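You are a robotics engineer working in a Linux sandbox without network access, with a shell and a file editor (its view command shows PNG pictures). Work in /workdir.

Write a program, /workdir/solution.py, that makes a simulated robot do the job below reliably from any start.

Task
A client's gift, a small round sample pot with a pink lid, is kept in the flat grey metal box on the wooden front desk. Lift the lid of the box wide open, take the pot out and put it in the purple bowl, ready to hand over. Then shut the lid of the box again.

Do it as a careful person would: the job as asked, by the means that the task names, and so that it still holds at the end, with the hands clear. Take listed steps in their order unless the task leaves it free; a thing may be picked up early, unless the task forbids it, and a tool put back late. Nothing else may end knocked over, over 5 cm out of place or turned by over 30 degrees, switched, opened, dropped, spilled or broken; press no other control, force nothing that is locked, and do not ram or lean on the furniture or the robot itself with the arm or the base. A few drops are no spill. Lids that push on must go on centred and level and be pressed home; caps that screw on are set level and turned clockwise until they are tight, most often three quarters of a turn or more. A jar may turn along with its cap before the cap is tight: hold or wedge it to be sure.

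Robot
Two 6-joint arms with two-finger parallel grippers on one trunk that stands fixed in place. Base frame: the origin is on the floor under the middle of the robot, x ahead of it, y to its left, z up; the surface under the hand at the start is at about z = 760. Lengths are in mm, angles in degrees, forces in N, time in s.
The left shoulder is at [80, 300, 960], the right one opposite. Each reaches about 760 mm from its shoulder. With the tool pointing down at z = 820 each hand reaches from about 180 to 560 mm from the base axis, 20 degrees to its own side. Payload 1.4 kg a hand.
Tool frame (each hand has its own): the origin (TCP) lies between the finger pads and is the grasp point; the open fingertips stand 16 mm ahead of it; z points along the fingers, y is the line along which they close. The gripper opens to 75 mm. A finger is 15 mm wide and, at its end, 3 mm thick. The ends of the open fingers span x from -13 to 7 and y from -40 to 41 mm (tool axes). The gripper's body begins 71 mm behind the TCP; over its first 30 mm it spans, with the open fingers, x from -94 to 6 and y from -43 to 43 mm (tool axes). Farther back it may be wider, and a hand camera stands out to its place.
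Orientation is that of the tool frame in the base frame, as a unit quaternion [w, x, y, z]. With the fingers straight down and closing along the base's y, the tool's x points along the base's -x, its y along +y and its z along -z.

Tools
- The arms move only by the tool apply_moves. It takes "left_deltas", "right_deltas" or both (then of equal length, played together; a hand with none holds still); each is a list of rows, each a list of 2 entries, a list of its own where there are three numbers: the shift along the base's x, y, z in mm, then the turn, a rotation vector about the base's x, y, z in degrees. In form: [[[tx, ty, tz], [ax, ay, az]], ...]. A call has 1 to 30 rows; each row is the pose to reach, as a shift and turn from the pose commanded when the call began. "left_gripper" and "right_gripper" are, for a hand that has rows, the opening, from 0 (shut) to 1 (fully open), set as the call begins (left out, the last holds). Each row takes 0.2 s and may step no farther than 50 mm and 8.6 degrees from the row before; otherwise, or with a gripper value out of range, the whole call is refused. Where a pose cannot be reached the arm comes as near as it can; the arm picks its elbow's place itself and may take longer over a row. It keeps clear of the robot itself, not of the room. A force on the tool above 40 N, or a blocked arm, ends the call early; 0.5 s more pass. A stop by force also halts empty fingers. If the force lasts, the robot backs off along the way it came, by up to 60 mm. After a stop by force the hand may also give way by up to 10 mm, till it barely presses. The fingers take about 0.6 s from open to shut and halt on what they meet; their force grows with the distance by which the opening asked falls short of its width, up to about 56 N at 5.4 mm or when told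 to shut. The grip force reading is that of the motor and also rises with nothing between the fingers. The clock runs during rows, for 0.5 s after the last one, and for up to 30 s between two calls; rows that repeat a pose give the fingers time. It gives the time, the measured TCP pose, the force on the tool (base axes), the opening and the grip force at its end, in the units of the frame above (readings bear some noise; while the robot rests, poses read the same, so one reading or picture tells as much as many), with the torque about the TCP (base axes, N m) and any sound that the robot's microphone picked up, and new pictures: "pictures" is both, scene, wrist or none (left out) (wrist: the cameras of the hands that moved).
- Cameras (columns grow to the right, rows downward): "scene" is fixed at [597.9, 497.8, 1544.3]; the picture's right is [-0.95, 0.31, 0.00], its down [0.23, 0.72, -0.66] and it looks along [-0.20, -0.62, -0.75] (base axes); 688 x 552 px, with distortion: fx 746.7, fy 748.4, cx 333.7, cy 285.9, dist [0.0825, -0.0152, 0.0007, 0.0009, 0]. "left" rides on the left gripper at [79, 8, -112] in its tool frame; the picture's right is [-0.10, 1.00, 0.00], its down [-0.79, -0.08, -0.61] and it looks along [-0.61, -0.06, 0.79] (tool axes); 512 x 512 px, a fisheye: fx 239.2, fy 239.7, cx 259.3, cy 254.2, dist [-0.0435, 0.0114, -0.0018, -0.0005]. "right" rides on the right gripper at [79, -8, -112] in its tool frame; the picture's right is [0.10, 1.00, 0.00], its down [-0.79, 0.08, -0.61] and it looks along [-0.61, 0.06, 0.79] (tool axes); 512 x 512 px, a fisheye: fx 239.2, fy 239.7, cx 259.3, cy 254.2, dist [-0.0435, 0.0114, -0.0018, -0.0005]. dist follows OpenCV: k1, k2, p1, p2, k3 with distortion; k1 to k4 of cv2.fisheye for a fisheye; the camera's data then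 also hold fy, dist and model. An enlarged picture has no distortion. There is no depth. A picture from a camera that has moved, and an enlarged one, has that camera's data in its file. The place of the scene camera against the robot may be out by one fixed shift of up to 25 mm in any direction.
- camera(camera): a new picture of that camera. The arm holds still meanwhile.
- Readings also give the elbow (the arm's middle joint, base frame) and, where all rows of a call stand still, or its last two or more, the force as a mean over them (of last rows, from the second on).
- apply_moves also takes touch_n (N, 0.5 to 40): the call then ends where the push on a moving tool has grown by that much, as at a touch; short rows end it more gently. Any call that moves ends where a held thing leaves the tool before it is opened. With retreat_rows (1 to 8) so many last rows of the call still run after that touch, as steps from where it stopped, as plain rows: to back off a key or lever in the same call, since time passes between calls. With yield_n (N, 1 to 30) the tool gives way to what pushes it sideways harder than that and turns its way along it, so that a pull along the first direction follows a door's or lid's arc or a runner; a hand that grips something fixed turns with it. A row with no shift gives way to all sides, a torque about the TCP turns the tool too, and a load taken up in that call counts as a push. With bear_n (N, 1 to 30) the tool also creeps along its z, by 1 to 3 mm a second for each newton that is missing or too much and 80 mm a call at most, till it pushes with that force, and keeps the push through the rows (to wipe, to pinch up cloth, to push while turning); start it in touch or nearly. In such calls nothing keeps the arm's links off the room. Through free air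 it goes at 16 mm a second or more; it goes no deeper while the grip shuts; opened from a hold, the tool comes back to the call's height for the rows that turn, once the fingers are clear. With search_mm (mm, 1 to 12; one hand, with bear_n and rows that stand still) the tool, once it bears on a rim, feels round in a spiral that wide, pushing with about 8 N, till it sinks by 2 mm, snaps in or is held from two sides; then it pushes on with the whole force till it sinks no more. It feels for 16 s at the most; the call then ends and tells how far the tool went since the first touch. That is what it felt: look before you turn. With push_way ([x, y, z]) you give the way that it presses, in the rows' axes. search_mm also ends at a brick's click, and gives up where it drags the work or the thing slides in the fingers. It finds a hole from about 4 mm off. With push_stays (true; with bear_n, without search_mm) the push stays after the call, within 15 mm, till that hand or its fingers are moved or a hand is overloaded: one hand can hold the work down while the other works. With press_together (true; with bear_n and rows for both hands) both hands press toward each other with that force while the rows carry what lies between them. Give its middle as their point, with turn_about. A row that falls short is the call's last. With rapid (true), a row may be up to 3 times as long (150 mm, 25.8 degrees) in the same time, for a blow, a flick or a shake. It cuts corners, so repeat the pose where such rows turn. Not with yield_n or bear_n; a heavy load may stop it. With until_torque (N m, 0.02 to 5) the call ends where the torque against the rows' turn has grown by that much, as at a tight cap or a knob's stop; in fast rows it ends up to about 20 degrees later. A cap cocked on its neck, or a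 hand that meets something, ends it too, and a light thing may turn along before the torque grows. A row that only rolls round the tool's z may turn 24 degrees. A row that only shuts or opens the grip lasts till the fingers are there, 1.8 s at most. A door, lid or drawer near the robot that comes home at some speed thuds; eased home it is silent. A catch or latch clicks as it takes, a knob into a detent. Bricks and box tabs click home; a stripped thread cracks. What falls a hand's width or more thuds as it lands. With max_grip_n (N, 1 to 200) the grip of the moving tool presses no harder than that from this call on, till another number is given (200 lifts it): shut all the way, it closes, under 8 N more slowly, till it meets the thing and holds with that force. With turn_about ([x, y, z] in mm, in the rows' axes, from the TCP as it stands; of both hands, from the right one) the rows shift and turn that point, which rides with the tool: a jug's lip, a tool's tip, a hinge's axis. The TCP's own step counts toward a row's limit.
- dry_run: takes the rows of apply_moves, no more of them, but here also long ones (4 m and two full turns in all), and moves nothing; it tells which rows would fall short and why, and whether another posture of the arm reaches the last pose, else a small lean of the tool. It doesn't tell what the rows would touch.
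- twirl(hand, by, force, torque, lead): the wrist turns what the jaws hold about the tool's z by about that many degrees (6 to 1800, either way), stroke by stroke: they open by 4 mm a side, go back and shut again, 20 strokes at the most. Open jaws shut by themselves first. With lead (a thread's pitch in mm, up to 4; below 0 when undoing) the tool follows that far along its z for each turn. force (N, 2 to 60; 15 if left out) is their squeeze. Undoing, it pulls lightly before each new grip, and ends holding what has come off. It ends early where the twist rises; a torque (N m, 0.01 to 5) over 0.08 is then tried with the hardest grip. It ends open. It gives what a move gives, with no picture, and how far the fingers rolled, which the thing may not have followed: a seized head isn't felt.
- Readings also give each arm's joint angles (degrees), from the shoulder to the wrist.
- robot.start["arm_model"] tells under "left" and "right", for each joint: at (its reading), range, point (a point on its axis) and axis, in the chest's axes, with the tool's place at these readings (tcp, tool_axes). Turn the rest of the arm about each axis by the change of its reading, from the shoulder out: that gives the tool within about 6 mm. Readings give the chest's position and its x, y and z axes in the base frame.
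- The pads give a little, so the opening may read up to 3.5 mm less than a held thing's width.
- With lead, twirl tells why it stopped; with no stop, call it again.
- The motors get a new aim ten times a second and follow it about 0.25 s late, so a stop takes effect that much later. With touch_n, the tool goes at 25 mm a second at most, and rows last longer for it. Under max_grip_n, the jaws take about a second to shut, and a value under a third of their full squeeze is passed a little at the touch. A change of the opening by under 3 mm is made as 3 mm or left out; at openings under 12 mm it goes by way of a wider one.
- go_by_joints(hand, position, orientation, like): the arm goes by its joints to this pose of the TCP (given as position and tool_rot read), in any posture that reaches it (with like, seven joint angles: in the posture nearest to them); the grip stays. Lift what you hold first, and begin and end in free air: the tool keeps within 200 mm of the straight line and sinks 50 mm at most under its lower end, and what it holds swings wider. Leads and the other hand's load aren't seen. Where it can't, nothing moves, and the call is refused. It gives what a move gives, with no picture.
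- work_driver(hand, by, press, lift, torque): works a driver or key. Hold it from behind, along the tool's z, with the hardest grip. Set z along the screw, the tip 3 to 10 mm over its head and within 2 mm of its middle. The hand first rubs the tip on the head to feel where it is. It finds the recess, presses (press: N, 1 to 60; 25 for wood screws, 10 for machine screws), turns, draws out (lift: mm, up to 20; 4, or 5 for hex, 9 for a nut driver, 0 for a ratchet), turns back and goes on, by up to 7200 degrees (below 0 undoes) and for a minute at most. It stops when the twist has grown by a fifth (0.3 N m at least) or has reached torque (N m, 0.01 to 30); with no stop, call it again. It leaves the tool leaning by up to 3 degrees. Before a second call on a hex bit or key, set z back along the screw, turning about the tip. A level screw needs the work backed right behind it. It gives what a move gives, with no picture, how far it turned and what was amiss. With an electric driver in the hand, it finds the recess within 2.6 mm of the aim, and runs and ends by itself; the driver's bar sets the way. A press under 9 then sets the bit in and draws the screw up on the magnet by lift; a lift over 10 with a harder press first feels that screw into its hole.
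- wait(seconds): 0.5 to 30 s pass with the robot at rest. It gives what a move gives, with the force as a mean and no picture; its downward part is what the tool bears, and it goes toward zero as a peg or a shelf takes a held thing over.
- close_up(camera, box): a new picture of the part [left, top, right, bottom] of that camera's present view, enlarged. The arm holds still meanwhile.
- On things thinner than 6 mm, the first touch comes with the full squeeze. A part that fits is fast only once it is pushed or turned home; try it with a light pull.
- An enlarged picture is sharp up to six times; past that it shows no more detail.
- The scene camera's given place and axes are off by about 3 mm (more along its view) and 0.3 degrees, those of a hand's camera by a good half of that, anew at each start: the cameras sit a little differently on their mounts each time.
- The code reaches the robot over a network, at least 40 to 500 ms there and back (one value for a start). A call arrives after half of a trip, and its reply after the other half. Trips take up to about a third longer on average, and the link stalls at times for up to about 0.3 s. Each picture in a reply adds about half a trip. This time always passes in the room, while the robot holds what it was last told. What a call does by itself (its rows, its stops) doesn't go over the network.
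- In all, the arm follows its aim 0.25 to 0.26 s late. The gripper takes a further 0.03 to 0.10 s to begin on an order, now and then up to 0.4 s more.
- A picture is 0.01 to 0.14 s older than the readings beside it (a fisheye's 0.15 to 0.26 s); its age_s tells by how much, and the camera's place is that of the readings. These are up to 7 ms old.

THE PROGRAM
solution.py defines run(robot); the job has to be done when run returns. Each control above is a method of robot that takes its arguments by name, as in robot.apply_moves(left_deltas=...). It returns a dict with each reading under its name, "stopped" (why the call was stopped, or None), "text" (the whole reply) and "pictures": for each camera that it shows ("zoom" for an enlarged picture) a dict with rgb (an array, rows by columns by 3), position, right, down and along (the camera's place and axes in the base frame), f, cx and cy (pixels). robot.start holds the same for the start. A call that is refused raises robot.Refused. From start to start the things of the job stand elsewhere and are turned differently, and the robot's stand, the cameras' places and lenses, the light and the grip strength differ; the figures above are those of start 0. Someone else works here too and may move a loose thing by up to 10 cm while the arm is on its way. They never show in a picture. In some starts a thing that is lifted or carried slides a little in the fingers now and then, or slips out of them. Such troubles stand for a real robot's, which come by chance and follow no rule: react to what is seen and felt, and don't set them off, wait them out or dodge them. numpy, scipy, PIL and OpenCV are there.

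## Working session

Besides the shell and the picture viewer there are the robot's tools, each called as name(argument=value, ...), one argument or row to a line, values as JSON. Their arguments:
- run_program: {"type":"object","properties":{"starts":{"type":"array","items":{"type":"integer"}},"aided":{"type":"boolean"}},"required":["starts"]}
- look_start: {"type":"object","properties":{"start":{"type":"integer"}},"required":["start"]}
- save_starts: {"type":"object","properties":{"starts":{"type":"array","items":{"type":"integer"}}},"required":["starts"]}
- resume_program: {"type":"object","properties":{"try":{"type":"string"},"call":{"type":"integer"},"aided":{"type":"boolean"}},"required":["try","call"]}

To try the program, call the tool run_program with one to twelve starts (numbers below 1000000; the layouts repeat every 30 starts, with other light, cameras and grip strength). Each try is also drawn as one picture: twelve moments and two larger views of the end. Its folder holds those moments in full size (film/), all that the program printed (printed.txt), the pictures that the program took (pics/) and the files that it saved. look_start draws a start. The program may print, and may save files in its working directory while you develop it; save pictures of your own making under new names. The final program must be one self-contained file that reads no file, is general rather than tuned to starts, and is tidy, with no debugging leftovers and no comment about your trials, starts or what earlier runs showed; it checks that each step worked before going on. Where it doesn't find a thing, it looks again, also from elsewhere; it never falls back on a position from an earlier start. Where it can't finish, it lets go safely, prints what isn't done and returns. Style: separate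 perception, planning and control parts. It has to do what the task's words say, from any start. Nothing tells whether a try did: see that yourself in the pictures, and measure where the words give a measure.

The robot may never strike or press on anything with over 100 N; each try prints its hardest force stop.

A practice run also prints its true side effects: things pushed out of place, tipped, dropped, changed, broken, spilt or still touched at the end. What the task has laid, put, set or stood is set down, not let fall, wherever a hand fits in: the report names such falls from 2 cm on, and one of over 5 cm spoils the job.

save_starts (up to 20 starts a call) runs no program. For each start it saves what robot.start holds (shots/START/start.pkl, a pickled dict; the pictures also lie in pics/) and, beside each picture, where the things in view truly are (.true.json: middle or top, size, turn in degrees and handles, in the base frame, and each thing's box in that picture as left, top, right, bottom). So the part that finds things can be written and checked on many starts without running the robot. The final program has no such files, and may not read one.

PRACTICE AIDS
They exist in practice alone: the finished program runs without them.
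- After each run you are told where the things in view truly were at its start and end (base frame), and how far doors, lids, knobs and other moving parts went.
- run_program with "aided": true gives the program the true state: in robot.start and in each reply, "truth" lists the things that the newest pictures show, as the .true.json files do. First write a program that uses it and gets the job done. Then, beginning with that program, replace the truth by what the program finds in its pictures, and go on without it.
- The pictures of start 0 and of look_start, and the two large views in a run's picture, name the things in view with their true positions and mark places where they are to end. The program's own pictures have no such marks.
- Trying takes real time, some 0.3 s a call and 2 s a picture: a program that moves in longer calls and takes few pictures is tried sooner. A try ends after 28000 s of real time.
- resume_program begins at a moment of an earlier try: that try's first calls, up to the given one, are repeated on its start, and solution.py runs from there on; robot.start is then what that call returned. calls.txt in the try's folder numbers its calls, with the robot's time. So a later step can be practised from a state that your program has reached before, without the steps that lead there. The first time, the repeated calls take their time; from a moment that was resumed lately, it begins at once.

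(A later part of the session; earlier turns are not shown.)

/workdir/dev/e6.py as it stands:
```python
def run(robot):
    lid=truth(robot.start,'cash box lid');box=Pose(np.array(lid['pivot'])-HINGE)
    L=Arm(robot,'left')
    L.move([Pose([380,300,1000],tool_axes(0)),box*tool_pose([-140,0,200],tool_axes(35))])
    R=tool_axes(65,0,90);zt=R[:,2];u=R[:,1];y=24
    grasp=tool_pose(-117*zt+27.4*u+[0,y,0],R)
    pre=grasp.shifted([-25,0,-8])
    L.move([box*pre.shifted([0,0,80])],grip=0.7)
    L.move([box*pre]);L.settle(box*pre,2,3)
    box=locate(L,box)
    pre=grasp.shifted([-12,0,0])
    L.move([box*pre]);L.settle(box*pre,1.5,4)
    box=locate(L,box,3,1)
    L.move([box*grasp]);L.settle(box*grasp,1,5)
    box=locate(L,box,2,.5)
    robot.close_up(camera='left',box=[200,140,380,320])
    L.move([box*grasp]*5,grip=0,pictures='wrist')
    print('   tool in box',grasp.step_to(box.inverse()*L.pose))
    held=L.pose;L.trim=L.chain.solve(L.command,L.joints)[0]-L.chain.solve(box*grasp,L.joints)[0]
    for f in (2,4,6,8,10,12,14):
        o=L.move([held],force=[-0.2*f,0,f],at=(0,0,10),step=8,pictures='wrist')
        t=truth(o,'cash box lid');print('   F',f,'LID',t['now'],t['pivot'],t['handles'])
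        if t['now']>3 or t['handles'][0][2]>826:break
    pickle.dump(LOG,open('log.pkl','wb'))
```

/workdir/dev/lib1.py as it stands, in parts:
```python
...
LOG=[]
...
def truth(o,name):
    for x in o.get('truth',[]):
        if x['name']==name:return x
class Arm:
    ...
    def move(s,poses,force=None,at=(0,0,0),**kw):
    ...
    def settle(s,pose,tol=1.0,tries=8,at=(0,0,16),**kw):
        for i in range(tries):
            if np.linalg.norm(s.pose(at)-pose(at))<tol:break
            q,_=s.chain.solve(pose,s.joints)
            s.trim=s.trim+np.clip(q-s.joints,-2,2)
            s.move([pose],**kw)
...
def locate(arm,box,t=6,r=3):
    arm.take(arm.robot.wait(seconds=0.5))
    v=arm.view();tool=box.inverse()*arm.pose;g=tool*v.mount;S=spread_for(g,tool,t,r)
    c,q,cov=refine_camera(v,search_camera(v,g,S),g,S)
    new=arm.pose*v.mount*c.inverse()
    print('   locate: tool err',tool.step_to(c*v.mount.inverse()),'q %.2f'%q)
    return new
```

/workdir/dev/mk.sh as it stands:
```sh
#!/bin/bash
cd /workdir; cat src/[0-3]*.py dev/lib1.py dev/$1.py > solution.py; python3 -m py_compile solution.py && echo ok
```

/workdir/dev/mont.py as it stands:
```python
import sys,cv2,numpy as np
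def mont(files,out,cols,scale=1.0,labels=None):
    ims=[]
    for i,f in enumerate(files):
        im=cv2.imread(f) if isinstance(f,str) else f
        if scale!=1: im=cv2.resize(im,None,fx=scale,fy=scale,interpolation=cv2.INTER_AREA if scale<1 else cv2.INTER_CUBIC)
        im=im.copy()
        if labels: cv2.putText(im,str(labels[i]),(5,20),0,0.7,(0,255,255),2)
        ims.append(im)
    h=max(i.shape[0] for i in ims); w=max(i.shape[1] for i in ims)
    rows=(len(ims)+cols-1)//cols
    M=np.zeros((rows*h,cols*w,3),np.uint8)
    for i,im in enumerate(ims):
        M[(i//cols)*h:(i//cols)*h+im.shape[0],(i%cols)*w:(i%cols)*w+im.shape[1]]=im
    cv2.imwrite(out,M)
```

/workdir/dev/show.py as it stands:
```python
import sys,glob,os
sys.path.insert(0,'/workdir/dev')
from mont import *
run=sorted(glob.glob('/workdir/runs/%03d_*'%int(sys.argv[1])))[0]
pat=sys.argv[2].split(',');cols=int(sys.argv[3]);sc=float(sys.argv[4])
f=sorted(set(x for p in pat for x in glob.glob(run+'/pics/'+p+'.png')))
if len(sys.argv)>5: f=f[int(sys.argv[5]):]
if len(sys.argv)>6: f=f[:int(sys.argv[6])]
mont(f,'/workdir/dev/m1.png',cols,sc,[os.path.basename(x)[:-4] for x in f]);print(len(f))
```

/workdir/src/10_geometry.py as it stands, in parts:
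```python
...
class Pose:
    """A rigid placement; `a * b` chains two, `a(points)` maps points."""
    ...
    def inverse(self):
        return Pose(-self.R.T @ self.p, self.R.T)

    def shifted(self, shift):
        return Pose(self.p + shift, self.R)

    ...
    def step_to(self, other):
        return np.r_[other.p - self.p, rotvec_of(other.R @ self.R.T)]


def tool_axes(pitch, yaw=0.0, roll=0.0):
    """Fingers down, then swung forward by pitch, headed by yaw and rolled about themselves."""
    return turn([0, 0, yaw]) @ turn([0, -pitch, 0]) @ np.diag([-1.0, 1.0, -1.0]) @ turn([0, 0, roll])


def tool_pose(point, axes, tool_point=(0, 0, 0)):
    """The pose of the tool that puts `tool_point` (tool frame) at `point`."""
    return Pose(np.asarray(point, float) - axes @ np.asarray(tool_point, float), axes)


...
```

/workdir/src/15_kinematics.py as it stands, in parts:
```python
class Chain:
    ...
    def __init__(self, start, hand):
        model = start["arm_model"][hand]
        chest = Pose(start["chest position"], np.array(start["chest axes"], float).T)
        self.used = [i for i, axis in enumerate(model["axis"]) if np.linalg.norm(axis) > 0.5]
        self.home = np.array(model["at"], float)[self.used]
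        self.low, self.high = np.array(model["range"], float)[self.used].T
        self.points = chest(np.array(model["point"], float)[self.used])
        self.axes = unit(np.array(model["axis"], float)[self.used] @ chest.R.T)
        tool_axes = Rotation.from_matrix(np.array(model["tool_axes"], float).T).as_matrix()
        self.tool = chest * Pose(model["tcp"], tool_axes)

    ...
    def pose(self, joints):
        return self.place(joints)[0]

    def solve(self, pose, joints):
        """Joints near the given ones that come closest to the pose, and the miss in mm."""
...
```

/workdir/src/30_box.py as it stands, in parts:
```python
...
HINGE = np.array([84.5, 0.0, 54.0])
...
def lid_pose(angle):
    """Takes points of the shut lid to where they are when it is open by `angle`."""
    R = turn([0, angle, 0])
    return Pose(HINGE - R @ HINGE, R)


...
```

```bash
cd /workdir && python3 dev/show.py 8 '*left,*zoom' 3 0.85 2 6
```

```text
6
```

View /workdir/dev/m1.png

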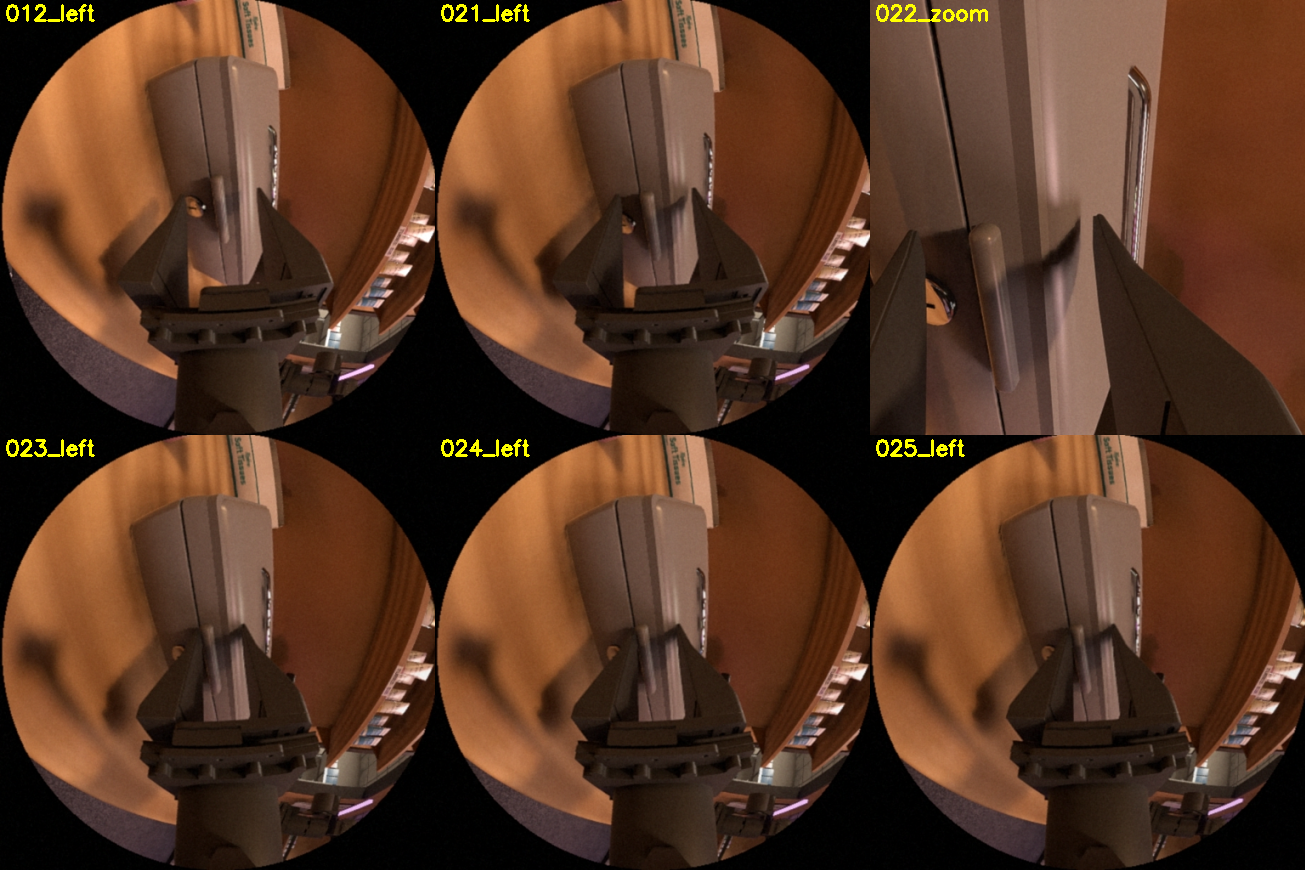

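```bash
cd /workdir && python3 - <<'EOF'
import pickle
L=pickle.load(open('runs/008_start0/log.pkl','rb'))
for o in L:
    t=[x for x in o.get('truth',[]) if x['name']=='cash box lid']
    if o['pictures']:print(o['clock'],o['left_position'],o['left_finger_gap'],o['left_gripper_force'],t and (t[0]['pivot'],t[0]['handles'],t[0]['now']))
EOF
cat runs/008_start0/calls.txt | cut -c1-150
cat > dev/e7.py <<'EOF'
def run(robot):
    robot.close_up(camera='left',box=[215,195,295,275])
    o=robot.camera(camera='scene');print(truth(o,'cash box lid'))
    robot.close_up(camera='scene',box=[270,410,390,530])
EOF
dev/mk.sh e7
```

```text
9.8 [461.5, 145.1, 824.9] 53.0 0.0 ([666.0, 121.0, 814.0], [[493.0, 121.0, 820.0]], -0.0)
12.1 [480.0, 148.3, 820.7] 53.0 0.0 ([666.0, 121.0, 814.0], [[493.0, 121.0, 820.0]], -0.0)
18.2 [497.3, 151.6, 816.2] 53.0 0.1 ([666.0, 121.0, 814.0], [[493.0, 121.0, 820.0]], -0.0)
20.3 [498.6, 151.6, 821.4] 30.0 55.8 ([668.0, 121.0, 814.0], [[496.0, 121.0, 821.0]], 0.1)
21.3 [498.7, 151.7, 821.8] 30.2 55.8 ([668.0, 121.0, 814.0], [[496.0, 121.0, 821.0]], 0.1)
22.3 [498.7, 151.6, 822.8] 30.0 55.9 ([669.0, 121.0, 814.0], [[496.0, 121.0, 822.0]], 0.1)
23.3 [500.0, 151.5, 825.2] 29.6 56.7 ([670.0, 121.0, 814.0], [[497.0, 121.0, 824.0]], 0.1)
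24.4 [501.3, 151.1, 829.2] 28.8 56.2 ([671.0, 121.0, 814.0], [[499.0, 121.0, 829.0]], 0.1)
1 2.6 s apply_moves
2 6.0 s apply_moves
3 7.2 s apply_moves
4 7.9 s apply_moves
5 8.7 s apply_moves
6 9.8 s wait
7 9.8 s camera
8 11.0 s apply_moves
9 12.1 s wait
10 12.1 s camera
11 13.2 s apply_moves
12 13.9 s apply_moves
13 14.7 s apply_moves
14 15.5 s apply_moves
15 16.4 s apply_moves
16 17.2 s apply_moves
17 18.2 s wait
18 18.3 s camera
19 18.6 s close_up
20 20.3 s apply_moves
21 21.3 s apply_moves
22 22.3 s apply_moves
23 23.3 s apply_moves
24 24.4 s apply_moves
ok
```

resume_program(
  try="008_start0",
  call=22,
  aided=true,
)

```text
start 0: the program ran to its end; ended at 23 s after 3 calls; force stops 0; side effects: cash box lid is still touched; sample pot does not stay where it was left; picture: runs/009_start0/film.png
truly, at the start (base frame, mm): cash box lid middle [578.0, 121.0, 836.0], turned to -0.0 degrees (shut 0.0, open 105.0); mask bowl middle [464.0, -100.0, 788.0], turned -77.0 degrees; gift card middle [470.0, -310.0, 760.0], turned -100.0 degrees; body tape measure middle [466.0, 350.0, 768.0], turned -180.0 degrees; tube of hand cream middle [570.0, 350.0, 825.0], turned -100.0 degrees; cash box middle [580.0, 121.0, 786.0], turned -90.0 degrees; receipt printer feed button middle [699.0, -325.0, 891.0], slid to -0.0 (shut 0.0, open 2.0); dust cloth middle [512.0, 548.0, 763.0], its own corners [[422.0, 660.0, 763.0], [399.0, 464.0, 764.0], [596.0, 440.0, 764.0], [619.0, 636.0, 764.0]], 100% lying open; card reader middle [584.0, 88.0, 804.0], turned 180.0 degrees; front desk right top drawer middle [540.0, -450.0, 621.0], slid to 0.0 (shut 0.0, open 343.0); front desk left top drawer middle [540.0, 490.0, 621.0], slid to 0.0 (shut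 0.0, open 343.0); receipt printer middle [770.0, -280.0, 824.0], turned -90.0 degrees; aroma diffuser power switch middle [675.0, -546.0, 786.0], turned to -7.0 degrees (shut -7.0, open 7.0); receipt printer paper lid middle [795.0, -280.0, 879.0], turned to -0.0 degrees (shut 0.0, open 95.0); aroma diffuser lid middle [753.0, -520.0, 879.0], turned to -0.0 degrees (shut 0.0, open 100.0); aroma diffuser middle [746.0, -520.0, 815.0], turned -90.0 degrees
truly, at the end (base frame, mm): cash box lid middle [581.0, 121.0, 837.0], turned to 0.2 degrees (shut 0.0, open 105.0); mask bowl middle [464.0, -100.0, 788.0], turned -77.0 degrees; cash box middle [583.0, 121.0, 787.0], turned -90.0 degrees; card reader middle [587.0, 88.0, 804.0], turned 180.0 degrees; jar of sugar scrub middle [595.0, 205.0, 790.0], turned -177.0 degrees; gift card middle [470.0, -310.0, 760.0], turned -100.0 degrees; tube of hand cream middle [570.0, 350.0, 825.0], turned -100.0 degrees; receipt printer feed button middle [699.0, -325.0, 891.0], slid to -0.0 (shut 0.0, open 2.0); front desk right top drawer middle [540.0, -450.0, 621.0], slid to 0.0 (shut 0.0, open 343.0); tissue box middle [820.0, 320.0, 796.0], turned -88.0 degrees; receipt printer middle [770.0, -280.0, 824.0], turned -90.0 degrees; aroma diffuser power switch middle [675.0, -546.0, 786.0], turned to -7.0 degrees (shut -7.0, open 7.0); receipt printer paper lid middle [795.0, -280.0, 879.0], turned to -0.0 degrees (shut 0.0, open 95.0); front desk left top drawer middle [540.0, 490.0, 621.0], slid to 0.0 (shut 0.0, open 343.0); aroma diffuser lid middle [753.0, -520.0, 879.0], turned to -0.0 degrees (shut 0.0, open 100.0); aroma diffuser middle [746.0, -520.0, 815.0], turned -90.0 degrees
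truly, parts that move: cash box lid turns from 0 (shut) to 105 (open) degrees: -0 at the start, -0 to 0.2 on the way, 0.2 at the end; receipt printer feed button slides from 0 (shut) to 2 (open) mm: -0 at the start, -0 to -0 on the way, -0 at the end; front desk right top drawer slides from 0 (shut) to 343 (open) mm: 0 at the start, 0 to 0 on the way, 0 at the end; front desk left top drawer slides from 0 (shut) to 343 (open) mm: 0 at the start, 0 to 0 on the way, 0 at the end; aroma diffuser power switch turns from -7 (shut) to 7 (open) degrees: -7 at the start, -7 to -7 on the way, -7 at the end; receipt printer paper lid turns from 0 (shut) to 95 (open) degrees: -0 at the start, -0 to -0 on the way, -0 at the end; aroma diffuser lid turns from 0 (shut) to 100 (open) degrees: -0 at the start, -0 to -0 on the way, -0 at the end
{'name': 'cash box lid', 'centre': [581.0, 121.0, 837.0], 'handles': [[496.0, 121.0, 822.0]], 'moves': 'turns', 'axis': [0.0, 1.0, 0.0], 'pivot': [669.0, 121.0, 814.0], 'now': 0.1, 'shut_open': [0.0, 105.0]}
```

```bash
cd /workdir && python3 dev/show.py 9 '*zoom' 2 1.3
```

```text
2
```

View /workdir/dev/m1.png

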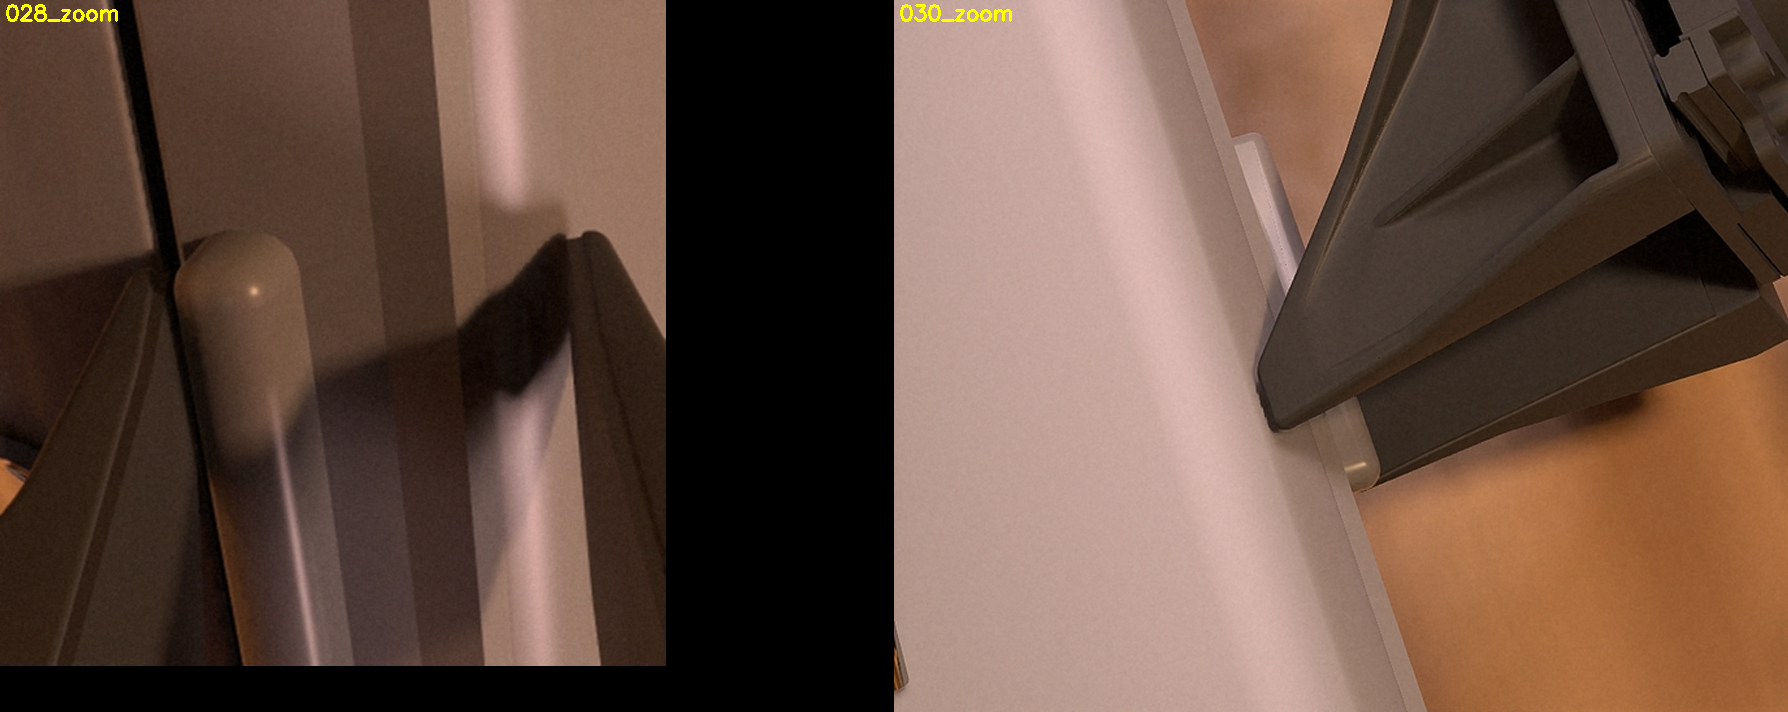

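```bash
cd /workdir && python3 - <<'EOF'
s=open('dev/e6.py').read()
s=s.replace("R=tool_axes(65,0,90)","R=tool_axes(70,0,90)").replace("grasp=tool_pose(-117*zt+27.4*u+[0,y,0],R)","grasp=tool_pose(np.array([-90.5,y,57])+(1.5-16)*zt+13*u,R)")
s=s.replace("L=Arm(robot,'left')","L=Arm(robot,'left');L.verbose=False")
s=s.replace("    robot.close_up(camera='left',box=[200,140,380,320])\n","")
s=s.replace("print('   tool in box',grasp.step_to(box.inverse()*L.pose))","print('   tool in box',grasp.step_to(box.inverse()*L.pose),L.gap,truth(L.o,'cash box lid')['pivot']);robot.close_up(camera='left',box=[215,195,295,275])")
s=s.replace("t['pivot'],t['handles'])","t['pivot'],t['handles'],L.gap)")
open('dev/e6.py','w').write(s)
EOF
dev/mk.sh e6
```

```text
ok
```

run_program(
  starts=[0,1,2],
  aided=true,
)

```text
start 0: the program ran to its end; ended at 30 s after 28 calls; force stops 0; side effects: cash box lid is still touched; picture: runs/010_start0/film.png
truly, at the start (base frame, mm): cash box lid middle [578.0, 121.0, 836.0], turned to -0.0 degrees (shut 0.0, open 105.0); mask bowl middle [464.0, -100.0, 788.0], turned -77.0 degrees; gift card middle [470.0, -310.0, 760.0], turned -100.0 degrees; body tape measure middle [466.0, 350.0, 768.0], turned -180.0 degrees; tube of hand cream middle [570.0, 350.0, 825.0], turned -100.0 degrees; cash box middle [580.0, 121.0, 786.0], turned -90.0 degrees; receipt printer feed button middle [699.0, -325.0, 891.0], slid to -0.0 (shut 0.0, open 2.0); dust cloth middle [512.0, 548.0, 763.0], its own corners [[422.0, 660.0, 763.0], [399.0, 464.0, 764.0], [596.0, 440.0, 764.0], [619.0, 636.0, 764.0]], 100% lying open; card reader middle [584.0, 88.0, 804.0], turned 180.0 degrees; front desk right top drawer middle [540.0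, -450.0, 621.0], slid to 0.0 (shut 0.0, open 343.0); front desk left top drawer middle [540.0, 490.0, 621.0], slid to 0.0 (shut 0.0, open 343.0); receipt printer middle [770.0, -280.0, 824.0], turned -90.0 degrees; aroma diffuser power switch middle [675.0, -546.0, 786.0], turned to -7.0 degrees (shut -7.0, open 7.0); receipt printer paper lid middle [795.0, -280.0, 879.0], turned to -0.0 degrees (shut 0.0, open 95.0); aroma diffuser lid middle [753.0, -520.0, 879.0], turned to -0.0 degrees (shut 0.0, open 100.0); aroma diffuser middle [746.0, -520.0, 815.0], turned -90.0 degrees
truly, at the end (base frame, mm): cash box lid middle [591.0, 121.0, 848.0], turned to 0.1 degrees (shut 0.0, open 105.0); sample pot of cream middle [572.0, 143.0, 823.0], turned -173.0 degrees; mask bowl middle [464.0, -100.0, 788.0], turned -77.0 degrees; card reader enter key middle [577.0, 162.0, 811.0], slid to -0.0 (shut 0.0, open 2.0); cash box middle [586.0, 121.0, 798.0], turned -90.0 degrees; card reader middle [592.0, 89.0, 813.0], turned 179.0 degrees; jar of sugar scrub middle [600.0, 206.0, 800.0], turned -175.0 degrees; gift card middle [470.0, -310.0, 760.0], turned -100.0 degrees; tube of hand cream middle [570.0, 350.0, 825.0], turned -100.0 degrees; receipt printer feed button middle [699.0, -325.0, 891.0], slid to -0.0 (shut 0.0, open 2.0); front desk right top drawer middle [540.0, -450.0, 621.0], slid to 0.0 (shut 0.0, open 343.0); receipt printer middle [770.0, -280.0, 824.0], turned -90.0 degrees; tissue box middle [820.0, 320.0, 796.0], turned -88.0 degrees; aroma diffuser power switch middle [675.0, -546.0, 786.0], turned to -7.0 degrees (shut -7.0, open 7.0); receipt printer paper lid middle [795.0, -280.0, 879.0], turned to -0.0 degrees (shut 0.0, open 95.0); dust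 cloth middle [512.0, 548.0, 763.0], its own corners [[422.0, 660.0, 763.0], [399.0, 464.0, 764.0], [596.0, 440.0, 764.0], [619.0, 636.0, 764.0]], 100% lying open
truly, parts that move: cash box lid turns from 0 (shut) to 105 (open) degrees: -0 at the start, -0 to 0.1 on the way, 0.1 at the end; receipt printer feed button slides from 0 (shut) to 2 (open) mm: -0 at the start, -0 to -0 on the way, -0 at the end; front desk right top drawer slides from 0 (shut) to 343 (open) mm: 0 at the start, 0 to 0 on the way, 0 at the end; front desk left top drawer slides from 0 (shut) to 343 (open) mm: 0 at the start, 0 to 0 on the way, 0 at the end; aroma diffuser power switch turns from -7 (shut) to 7 (open) degrees: -7 at the start, -7 to -7 on the way, -7 at the end; receipt printer paper lid turns from 0 (shut) to 95 (open) degrees: -0 at the start, -0 to -0 on the way, -0 at the end; aroma diffuser lid turns from 0 (shut) to 100 (open) degrees: -0 at the start, -0 to -0 on the way, -0 at the end; card reader enter key slides from 0 (shut) to 2 (open) mm: -0 at the start, -0 to -0 on the way, -0 at the end
   locate: tool err [-10.9  -1.8  14.7  -0.3  -2.1   1.1] q 0.81
   locate: tool err [-1.3 -3.9  0.4  0.   0.2 -0.7] q 0.81
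   locate: tool err [ 0.1  0.2 -0.4  0.1  0.  -0. ] q 0.82
   tool in box [ 1.4  0.   1.7  0.2 -0.6  0. ] 28.8 [666.0, 121.0, 814.0]
   F 2 LID 0.1 [666.0, 121.0, 814.0] [[493.0, 121.0, 821.0]] 28.8
   F 4 LID 0.1 [666.0, 121.0, 814.0] [[493.0, 121.0, 821.0]] 28.8
   F 6 LID 0.1 [666.0, 121.0, 814.0] [[493.0, 121.0, 821.0]] 28.8
   STOP stopped in row 2 (left hand): the held thing left the tool; the commanded pose is now the measured one
   F 8 LID 0.0 [667.0, 121.0, 814.0] [[494.0, 122.0, 821.0]] 9.0
   F 10 LID 0.1 [675.0, 121.0, 813.0] [[505.0, 122.0, 845.0]] 7.8

start 1: the program ran to its end; ended at 28 s after 25 calls; force stops 0; side effects: cash box lid is still touched; picture: runs/010_start1/film.png
truly, at the start (base frame, mm): cash box lid middle [528.0, 121.0, 836.0], turned to -0.0 degrees (shut 0.0, open 105.0); mask bowl middle [447.0, -90.0, 788.0], turned 142.0 degrees; gift card middle [420.0, -310.0, 760.0], turned -100.0 degrees; body tape measure middle [416.0, 350.0, 768.0], turned -180.0 degrees; tube of hand cream middle [520.0, 350.0, 825.0], turned -100.0 degrees; cash box middle [530.0, 121.0, 786.0], turned -90.0 degrees; receipt printer feed button middle [649.0, -325.0, 891.0], slid to -0.0 (shut 0.0, open 2.0); card reader middle [534.0, 88.0, 804.0], turned 180.0 degrees; dust cloth middle [462.0, 548.0, 763.0], its own corners [[372.0, 660.0, 763.0], [349.0, 464.0, 764.0], [546.0, 440.0, 764.0], [569.0, 636.0, 764.0]], 100% lying open; receipt printer middle [720.0, -280.0, 824.0], turned -90.0 degrees; front desk left top drawer middle [490.0, 490.0, 621.0], slid to 0.0 (shut 0.0, open 343.0); aroma diffuser power switch middle [625.0, -546.0, 786.0], turned to -7.0 degrees (shut -7.0, open 7.0); receipt printer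 paper lid middle [745.0, -280.0, 879.0], turned to -0.0 degrees (shut 0.0, open 95.0); aroma diffuser lid middle [703.0, -520.0, 879.0], turned to -0.0 degrees (shut 0.0, open 100.0); aroma diffuser middle [696.0, -520.0, 815.0], turned -90.0 degrees; tissue box middle [770.0, 320.0, 796.0], turned -88.0 degrees
truly, at the end (base frame, mm): cash box lid middle [537.0, 121.0, 850.0], turned to 8.7 degrees (shut 0.0, open 105.0); sample pot of cream middle [516.0, 142.0, 809.0], turned -160.0 degrees; mask bowl middle [447.0, -90.0, 788.0], turned 142.0 degrees; card reader enter key middle [524.0, 162.0, 798.0], slid to -0.0 (shut 0.0, open 2.0); cash box middle [535.0, 121.0, 786.0], turned -90.0 degrees; gift card middle [420.0, -310.0, 760.0], turned -100.0 degrees; lid of the jar of sugar scrub middle [547.0, 206.0, 813.0], turned -175.0 degrees; card reader cancel key middle [557.0, 162.0, 800.0], slid to -0.0 (shut 0.0, open 2.0); card reader middle [540.0, 88.0, 803.0], turned 180.0 degrees; jar of sugar scrub middle [548.0, 206.0, 790.0], turned -175.0 degrees; body tape measure middle [416.0, 350.0, 768.0], turned -180.0 degrees; tube of hand cream middle [520.0, 350.0, 825.0], turned -100.0 degrees; receipt printer middle [720.0, -280.0, 824.0], turned -90.0 degrees; aroma diffuser power switch middle [625.0, -546.0, 786.0], turned to -7.0 degrees (shut -7.0, open 7.0); receipt printer paper lid middle [745.0, -280.0, 879.0], turned to -0.0 degrees (shut 0.0, open 95.0); aroma diffuser lid middle [703.0, -520.0, 879.0], turned to -0.0 degrees (shut 0.0, open 100.0)
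truly, parts that move: cash box lid turns from 0 (shut) to 105 (open) degrees: -0 at the start, -0 to 8.7 on the way, 8.7 at the end; receipt printer feed button slides from 0 (shut) to 2 (open) mm: -0 at the start, -0 to -0 on the way, -0 at the end; front desk left top drawer slides from 0 (shut) to 343 (open) mm: 0 at the start, 0 to 0 on the way, 0 at the end; aroma diffuser power switch turns from -7 (shut) to 7 (open) degrees: -7 at the start, -7 to -7 on the way, -7 at the end; receipt printer paper lid turns from 0 (shut) to 95 (open) degrees: -0 at the start, -0 to -0 on the way, -0 at the end; aroma diffuser lid turns from 0 (shut) to 100 (open) degrees: -0 at the start, -0 to -0 on the way, -0 at the end; front desk right top drawer slides from 0 (shut) to 343 (open) mm: 0 at the start, 0 to 0 on the way, 0 at the end; card reader enter key slides from 0 (shut) to 2 (open) mm: -0 at the start, -0 to -0 on the way, -0 at the end
   locate: tool err [-1.6  1.4  3.5 -1.4  0.3  1.7] q 0.78
   locate: tool err [-4.2 -2.9  1.4  0.  -0.1 -0.2] q 0.80
   locate: tool err [ 0.6 -0.9  0.3 -0.  -0.  -0.1] q 0.81
   tool in box [ 1.8 -0.5  2.5  0.1 -0.6  0.1] 28.7 [616.0, 121.0, 814.0]
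   F 2 LID 0.1 [616.0, 121.0, 814.0] [[443.0, 121.0, 821.0]] 28.7
   F 4 LID 0.1 [616.0, 121.0, 814.0] [[443.0, 121.0, 821.0]] 28.7
   F 6 LID 0.2 [617.0, 121.0, 814.0] [[444.0, 121.0, 822.0]] 28.7
   STOP stopped in row 2 (left hand): the held thing left the tool; the commanded pose is now the measured one
   F 8 LID 8.7 [621.0, 121.0, 814.0] [[451.0, 121.0, 847.0]] 8.1

start 2: the program ran to its end; ended at 23 s after 23 calls; force stops 0; side effects: cash box lid is still touched; sample pot does not stay where it was left; picture: runs/010_start2/film.png
truly, at the start (base frame, mm): cash box lid middle [478.0, 121.0, 836.0], turned to -0.0 degrees (shut 0.0, open 105.0); mask bowl middle [406.0, -194.0, 788.0], turned 27.0 degrees; tube of hand cream middle [470.0, 350.0, 825.0], turned -100.0 degrees; gift card middle [370.0, -310.0, 760.0], turned -100.0 degrees; body tape measure middle [366.0, 350.0, 768.0], turned -180.0 degrees; receipt printer feed button middle [599.0, -325.0, 891.0], slid to -0.0 (shut 0.0, open 2.0); cash box middle [480.0, 121.0, 786.0], turned -90.0 degrees; card reader middle [484.0, 88.0, 804.0], turned 180.0 degrees; dust cloth middle [412.0, 548.0, 763.0], its own corners [[322.0, 660.0, 763.0], [299.0, 464.0, 764.0], [496.0, 440.0, 764.0], [519.0, 636.0, 764.0]], 100% lying open; receipt printer middle [670.0, -280.0, 824.0], turned -90.0 degrees; receipt printer paper lid middle [695.0, -280.0, 879.0], turned to -0.0 degrees (shut 0.0, open 95.0); aroma diffuser power switch middle [575.0, -546.0, 786.0], turned to -7.0 degrees (shut -7.0, open 7.0); aroma diffuser lid middle [653.0, -520.0, 879.0], turned to -0.0 degrees (shut 0.0, open 100.0); aroma diffuser middle [646.0, -520.0, 815.0], turned -90.0 degrees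; tissue box middle [720.0, 320.0, 796.0], turned -88.0 degrees
truly, at the end (base frame, mm): cash box lid middle [483.0, 121.0, 847.0], turned to 7.2 degrees (shut 0.0, open 105.0); sample pot of cream middle [464.0, 143.0, 810.0], turned -173.0 degrees; mask bowl middle [406.0, -194.0, 788.0], turned 27.0 degrees; card reader enter key middle [470.0, 162.0, 799.0], slid to -0.0 (shut 0.0, open 2.0); cash box middle [482.0, 121.0, 786.0], turned -90.0 degrees; gift card middle [370.0, -310.0, 760.0], turned -100.0 degrees; lid of the jar of sugar scrub middle [495.0, 206.0, 813.0], turned -178.0 degrees; card reader middle [486.0, 88.0, 803.0], turned 179.0 degrees; jar of sugar scrub middle [495.0, 205.0, 790.0], turned -178.0 degrees; receipt printer feed button middle [599.0, -325.0, 891.0], slid to -0.0 (shut 0.0, open 2.0); tube of hand cream middle [470.0, 350.0, 825.0], turned -100.0 degrees; receipt printer middle [670.0, -280.0, 824.0], turned -90.0 degrees; receipt printer paper lid middle [695.0, -280.0, 879.0], turned to -0.0 degrees (shut 0.0, open 95.0); aroma diffuser power switch middle [575.0, -546.0, 786.0], turned to -7.0 degrees (shut -7.0, open 7.0); aroma diffuser lid middle [653.0, -520.0, 879.0], turned to -0.0 degrees (shut 0.0, open 100.0); aroma diffuser middle [646.0, -520.0, 815.0], turned -90.0 degrees
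truly, parts that move: cash box lid turns from 0 (shut) to 105 (open) degrees: -0 at the start, -0 to 7.2 on the way, 7.2 at the end; receipt printer feed button slides from 0 (shut) to 2 (open) mm: -0 at the start, -0 to -0 on the way, -0 at the end; receipt printer paper lid turns from 0 (shut) to 95 (open) degrees: -0 at the start, -0 to -0 on the way, -0 at the end; aroma diffuser power switch turns from -7 (shut) to 7 (open) degrees: -7 at the start, -7 to -7 on the way, -7 at the end; aroma diffuser lid turns from 0 (shut) to 100 (open) degrees: -0 at the start, -0 to -0 on the way, -0 at the end; front desk right top drawer slides from 0 (shut) to 343 (open) mm: 0 at the start, 0 to 0 on the way, 0 at the end; card reader enter key slides from 0 (shut) to 2 (open) mm: -0 at the start, -0 to -0 on the way, -0 at the end
   locate: tool err [-12.1  -0.4  10.8  -2.   -1.2   0.8] q 0.84
   locate: tool err [-3.9 -2.2  1.7  0.1 -0.1 -0.3] q 0.83
   locate: tool err [ 0.5  0.6 -0.1  0.2 -0.1 -0. ] q 0.83
   tool in box [-0.7  1.9  1.2  0.2 -0.2  0.3] 29.1 [567.0, 121.0, 814.0]
   F 2 LID 0.2 [567.0, 121.0, 814.0] [[394.0, 121.0, 821.0]] 29.1
   F 4 LID 0.4 [567.0, 121.0, 814.0] [[394.0, 121.0, 822.0]] 28.8
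   F 6 LID 7.2 [568.0, 121.0, 814.0] [[397.0, 121.0, 842.0]] 8.7
```

```bash
cd /workdir && cat > dev/e8.py <<'EOF'
def run(robot):
    lid=truth(robot.start,'cash box lid');box=Pose(np.array(lid['pivot'])-HINGE)
    L=Arm(robot,'left');L.verbose=False
    L.move([Pose([380,300,1000],tool_axes(0)),box*tool_pose([-140,0,200],tool_axes(35))])
    R=tool_axes(70,0,90);tip=np.array([-1.5,0,16])
    def at(x,y,z):return tool_pose([x,y,z],R,tip)
    L.move([box*at(-115,0,130)],grip=0)
    L.move([box*at(-115,0,50)]);L.settle(box*at(-115,0,50),2,3)
    box=locate(L,box)
    L.move([box*at(-97,0,36)]);L.settle(box*at(-97,0,36),1.5,4)
    box=locate(L,box,3,1)
    for y in (0,25):
        L.move([box*at(-97,y,36)]);L.settle(box*at(-97,y,36),1,4)
        for x in range(-93,-74,2):
            L.trim=L.trim+np.clip(L.aim-L.joints,-1,1)*.5
            o=L.move([box*at(x,y,36)],pictures='wrist');t=truth(o,'cash box lid')
            print('   y',y,'x',x,'tip',(box.inverse()*L.pose)(tip),t['pivot'],L.force)
            if t['pivot'][0]>lid['pivot'][0]+.5:break
        lid=t
        robot.close_up(camera='left',box=[215,195,295,275])
        L.move([box*at(-100,y,36)])
    pickle.dump(LOG,open('log.pkl','wb'))
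EOF
dev/mk.sh e8
```

```text
ok
```

run_program(
  starts=[0],
  aided=true,
)

```text
start 0: the program ran to its end; ended at 38 s after 42 calls; force stops 0; side effects: none; picture: runs/011_start0/film.png
truly, at the start (base frame, mm): cash box lid middle [578.0, 121.0, 836.0], turned to -0.0 degrees (shut 0.0, open 105.0); mask bowl middle [464.0, -100.0, 788.0], turned -77.0 degrees; gift card middle [470.0, -310.0, 760.0], turned -100.0 degrees; body tape measure middle [466.0, 350.0, 768.0], turned -180.0 degrees; tube of hand cream middle [570.0, 350.0, 825.0], turned -100.0 degrees; cash box middle [580.0, 121.0, 786.0], turned -90.0 degrees; receipt printer feed button middle [699.0, -325.0, 891.0], slid to -0.0 (shut 0.0, open 2.0); dust cloth middle [512.0, 548.0, 763.0], its own corners [[422.0, 660.0, 763.0], [399.0, 464.0, 764.0], [596.0, 440.0, 764.0], [619.0, 636.0, 764.0]], 100% lying open; card reader middle [584.0, 88.0, 804.0], turned 180.0 degrees; front desk right top drawer middle [540.0, -450.0, 621.0], slid to 0.0 (shut 0.0, open 343.0); front desk left top drawer middle [540.0, 490.0, 621.0], slid to 0.0 (shut 0.0, open 343.0); receipt printer middle [770.0, -280.0, 824.0], turned -90.0 degrees; aroma diffuser power switch middle [675.0, -546.0, 786.0], turned to -7.0 degrees (shut -7.0, open 7.0); receipt printer paper lid middle [795.0, -280.0, 879.0], turned to -0.0 degrees (shut 0.0, open 95.0); aroma diffuser lid middle [753.0, -520.0, 879.0], turned to -0.0 degrees (shut 0.0, open 100.0); aroma diffuser middle [746.0, -520.0, 815.0], turned -90.0 degrees
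truly, at the end (base frame, mm): cash box lid middle [578.0, 121.0, 836.0], turned to -0.0 degrees (shut 0.0, open 105.0); sample pot of cream middle [561.0, 142.0, 809.0], turned -174.0 degrees; mask bowl middle [464.0, -100.0, 788.0], turned -77.0 degrees; card reader enter key middle [568.0, 162.0, 798.0], slid to -0.0 (shut 0.0, open 2.0); cash box middle [580.0, 121.0, 786.0], turned -90.0 degrees; jar of sugar scrub middle [593.0, 205.0, 790.0], turned -175.0 degrees; card reader middle [584.0, 88.0, 803.0], turned 180.0 degrees; gift card middle [470.0, -310.0, 760.0], turned -100.0 degrees; body tape measure middle [466.0, 350.0, 768.0], turned -180.0 degrees; tube of hand cream middle [570.0, 350.0, 825.0], turned -100.0 degrees; receipt printer feed button middle [699.0, -325.0, 891.0], slid to -0.0 (shut 0.0, open 2.0); front desk right top drawer middle [540.0, -450.0, 621.0], slid to 0.0 (shut 0.0, open 343.0); receipt printer middle [770.0, -280.0, 824.0], turned -90.0 degrees; aroma diffuser power switch middle [675.0, -546.0, 786.0], turned to -7.0 degrees (shut -7.0, open 7.0); tissue box middle [820.0, 320.0, 796.0], turned -88.0 degrees; front desk left top drawer middle [540.0, 490.0, 621.0], slid to 0.0 (shut 0.0, open 343.0)
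truly, parts that move: cash box lid turns from 0 (shut) to 105 (open) degrees: -0 at the start, -0 to -0 on the way, -0 at the end; receipt printer feed button slides from 0 (shut) to 2 (open) mm: -0 at the start, -0 to -0 on the way, -0 at the end; front desk right top drawer slides from 0 (shut) to 343 (open) mm: 0 at the start, 0 to 0 on the way, 0 at the end; front desk left top drawer slides from 0 (shut) to 343 (open) mm: 0 at the start, 0 to 0 on the way, 0 at the end; aroma diffuser power switch turns from -7 (shut) to 7 (open) degrees: -7 at the start, -7 to -7 on the way, -7 at the end; receipt printer paper lid turns from 0 (shut) to 95 (open) degrees: -0 at the start, -0 to -0 on the way, -0 at the end; aroma diffuser lid turns from 0 (shut) to 100 (open) degrees: -0 at the start, -0 to -0 on the way, -0 at the end; card reader enter key slides from 0 (shut) to 2 (open) mm: -0 at the start, -0 to -0 on the way, -0 at the end
   locate: tool err [-8.5 -2.3 14.1 -1.  -1.5  1.2] q 0.87
   locate: tool err [ 0.2 -1.6 -1.8  0.2 -0.1 -0.1] q 0.89
   y 0 x -93 tip [-96.1   3.3  34.8] [666.0, 121.0, 814.0] [-0.3 -0.1 -3.8]
   y 0 x -91 tip [-92.5   1.8  37.7] [666.0, 121.0, 814.0] [-1.  -0.4  0.4]
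   y 0 x -89 tip [-88.6   0.5  39.7] [666.0, 121.0, 814.0] [-0.4  0.2 -3.8]
   y 0 x -87 tip [-86.   -0.5  39.8] [666.0, 121.0, 814.0] [-1.  -0.9  1.4]
   y 0 x -85 tip [-84.8  -1.   39.1] [666.0, 121.0, 814.0] [-2.5  1.2  2.5]
   y 0 x -83 tip [-82.6  -0.   37.9] [666.0, 121.0, 814.0] [-4.1  1.1  2.8]
   y 0 x -81 tip [-82.4   0.5  34.4] [666.0, 121.0, 814.0] [-4.   0.7  2.1]
   y 0 x -79 tip [-82.1   1.   32.3] [666.0, 121.0, 814.0] [-4.4 -0.1  1.8]
   y 0 x -77 tip [-81.5   1.1  29.4] [666.0, 121.0, 814.0] [-5.7  1.5  1.4]
   y 0 x -75 tip [-81.3   2.5  26. ] [666.0, 121.0, 814.0] [-7.2  0.3  0.2]
   y 25 x -93 tip [-93.6  25.3  38.8] [666.0, 121.0, 814.0] [-1.   0.8 -4.7]
   y 25 x -91 tip [-92.4  24.1  37.6] [666.0, 121.0, 814.0] [-1.7  1.1  1.8]
   y 25 x -89 tip [-89.6  24.6  38.3] [666.0, 121.0, 814.0] [-0.9 -0.2  0. ]
   y 25 x -87 tip [-86.3  23.7  39.5] [666.0, 121.0, 814.0] [-1.3  1.  -2.4]
   y 25 x -85 tip [-84.   24.3  39.2] [666.0, 121.0, 814.0] [-1.8 -0.1 -1.4]
   y 25 x -83 tip [-83.1  25.2  37.6] [666.0, 121.0, 814.0] [-3.7 -1.3  2.5]
   y 25 x -81 tip [-83.1  27.2  35. ] [666.0, 121.0, 814.0] [-4.   0.1  2.8]
   y 25 x -79 tip [-82.4  26.8  29.3] [666.0, 121.0, 814.0] [-6.   1.2  2.4]
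   y 25 x -77 tip [-81.9  26.7  27.7] [666.0, 121.0, 814.0] [-5.7 -0.5 -1.2]
   y 25 x -75 tip [-81.7  28.3  26.3] [666.0, 121.0, 814.0] [-7.3  0.   0.9]
```

```bash
cd /workdir && cat runs/010_start1/calls.txt | tail -3 && cat > dev/e9.py <<'EOF'
def run(robot):
    robot.start['arm_model']=robot.start.get('arm_model')
    L=Arm(robot,'left');L.verbose=False
    t=truth(robot.start,'cash box lid');a0=t['now']
    y=24
    TAB=np.array([-87.5,y,60.5]);pin=np.array([-1.5,0,12])
    box=Pose(L.pose(pin)-lid_pose(a0)(TAB))
    robot.close_up(camera='left',box=[215,195,295,275])
    def at(a):return box*tool_pose(lid_pose(a)(TAB),tool_axes(min(70,95-a),0,90),pin)
    def rep(tag):
        t=truth(L.o,'cash box lid');lag=L.chain.solve(L.command,L.joints)[0]-L.joints
        print('  ',tag,'LID',t['now'],t['pivot'],'lag',lag,'F',L.force,'gap',L.gap);return t['now']
    for a in (10,13,16,20,25,30,35,40):
        L.move([at(a)],step=8,pictures='wrist');rep(a)
        L.trim=L.trim+np.clip(L.aim-L.joints,-2,2)*.7
    for a in (35,30,25):
        L.move([at(a)],step=8,pictures='wrist');rep(a)
        L.trim=L.trim+np.clip(L.aim-L.joints,-2,2)*.7
    L.trim*=0
    L.move([L.pose]*3,grip=0.5,pictures='both');rep('open')
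    L.move([L.pose.shifted([-30,0,0])],pictures='both');rep('away')
    robot.wait(seconds=5);L.move([L.pose],pictures='both');rep('later')
    pickle.dump(LOG,open('log.pkl','wb'))
EOF
sed -i "s/    robot.start\['arm_model'\]=robot.start.get('arm_model')/    print([k for k in robot.start if 'model' in k])/" dev/e9.py; dev/mk.sh e9
```

```text
23 24.8 s apply_moves
24 25.9 s apply_moves
25 27.8 s apply_moves
ok
```

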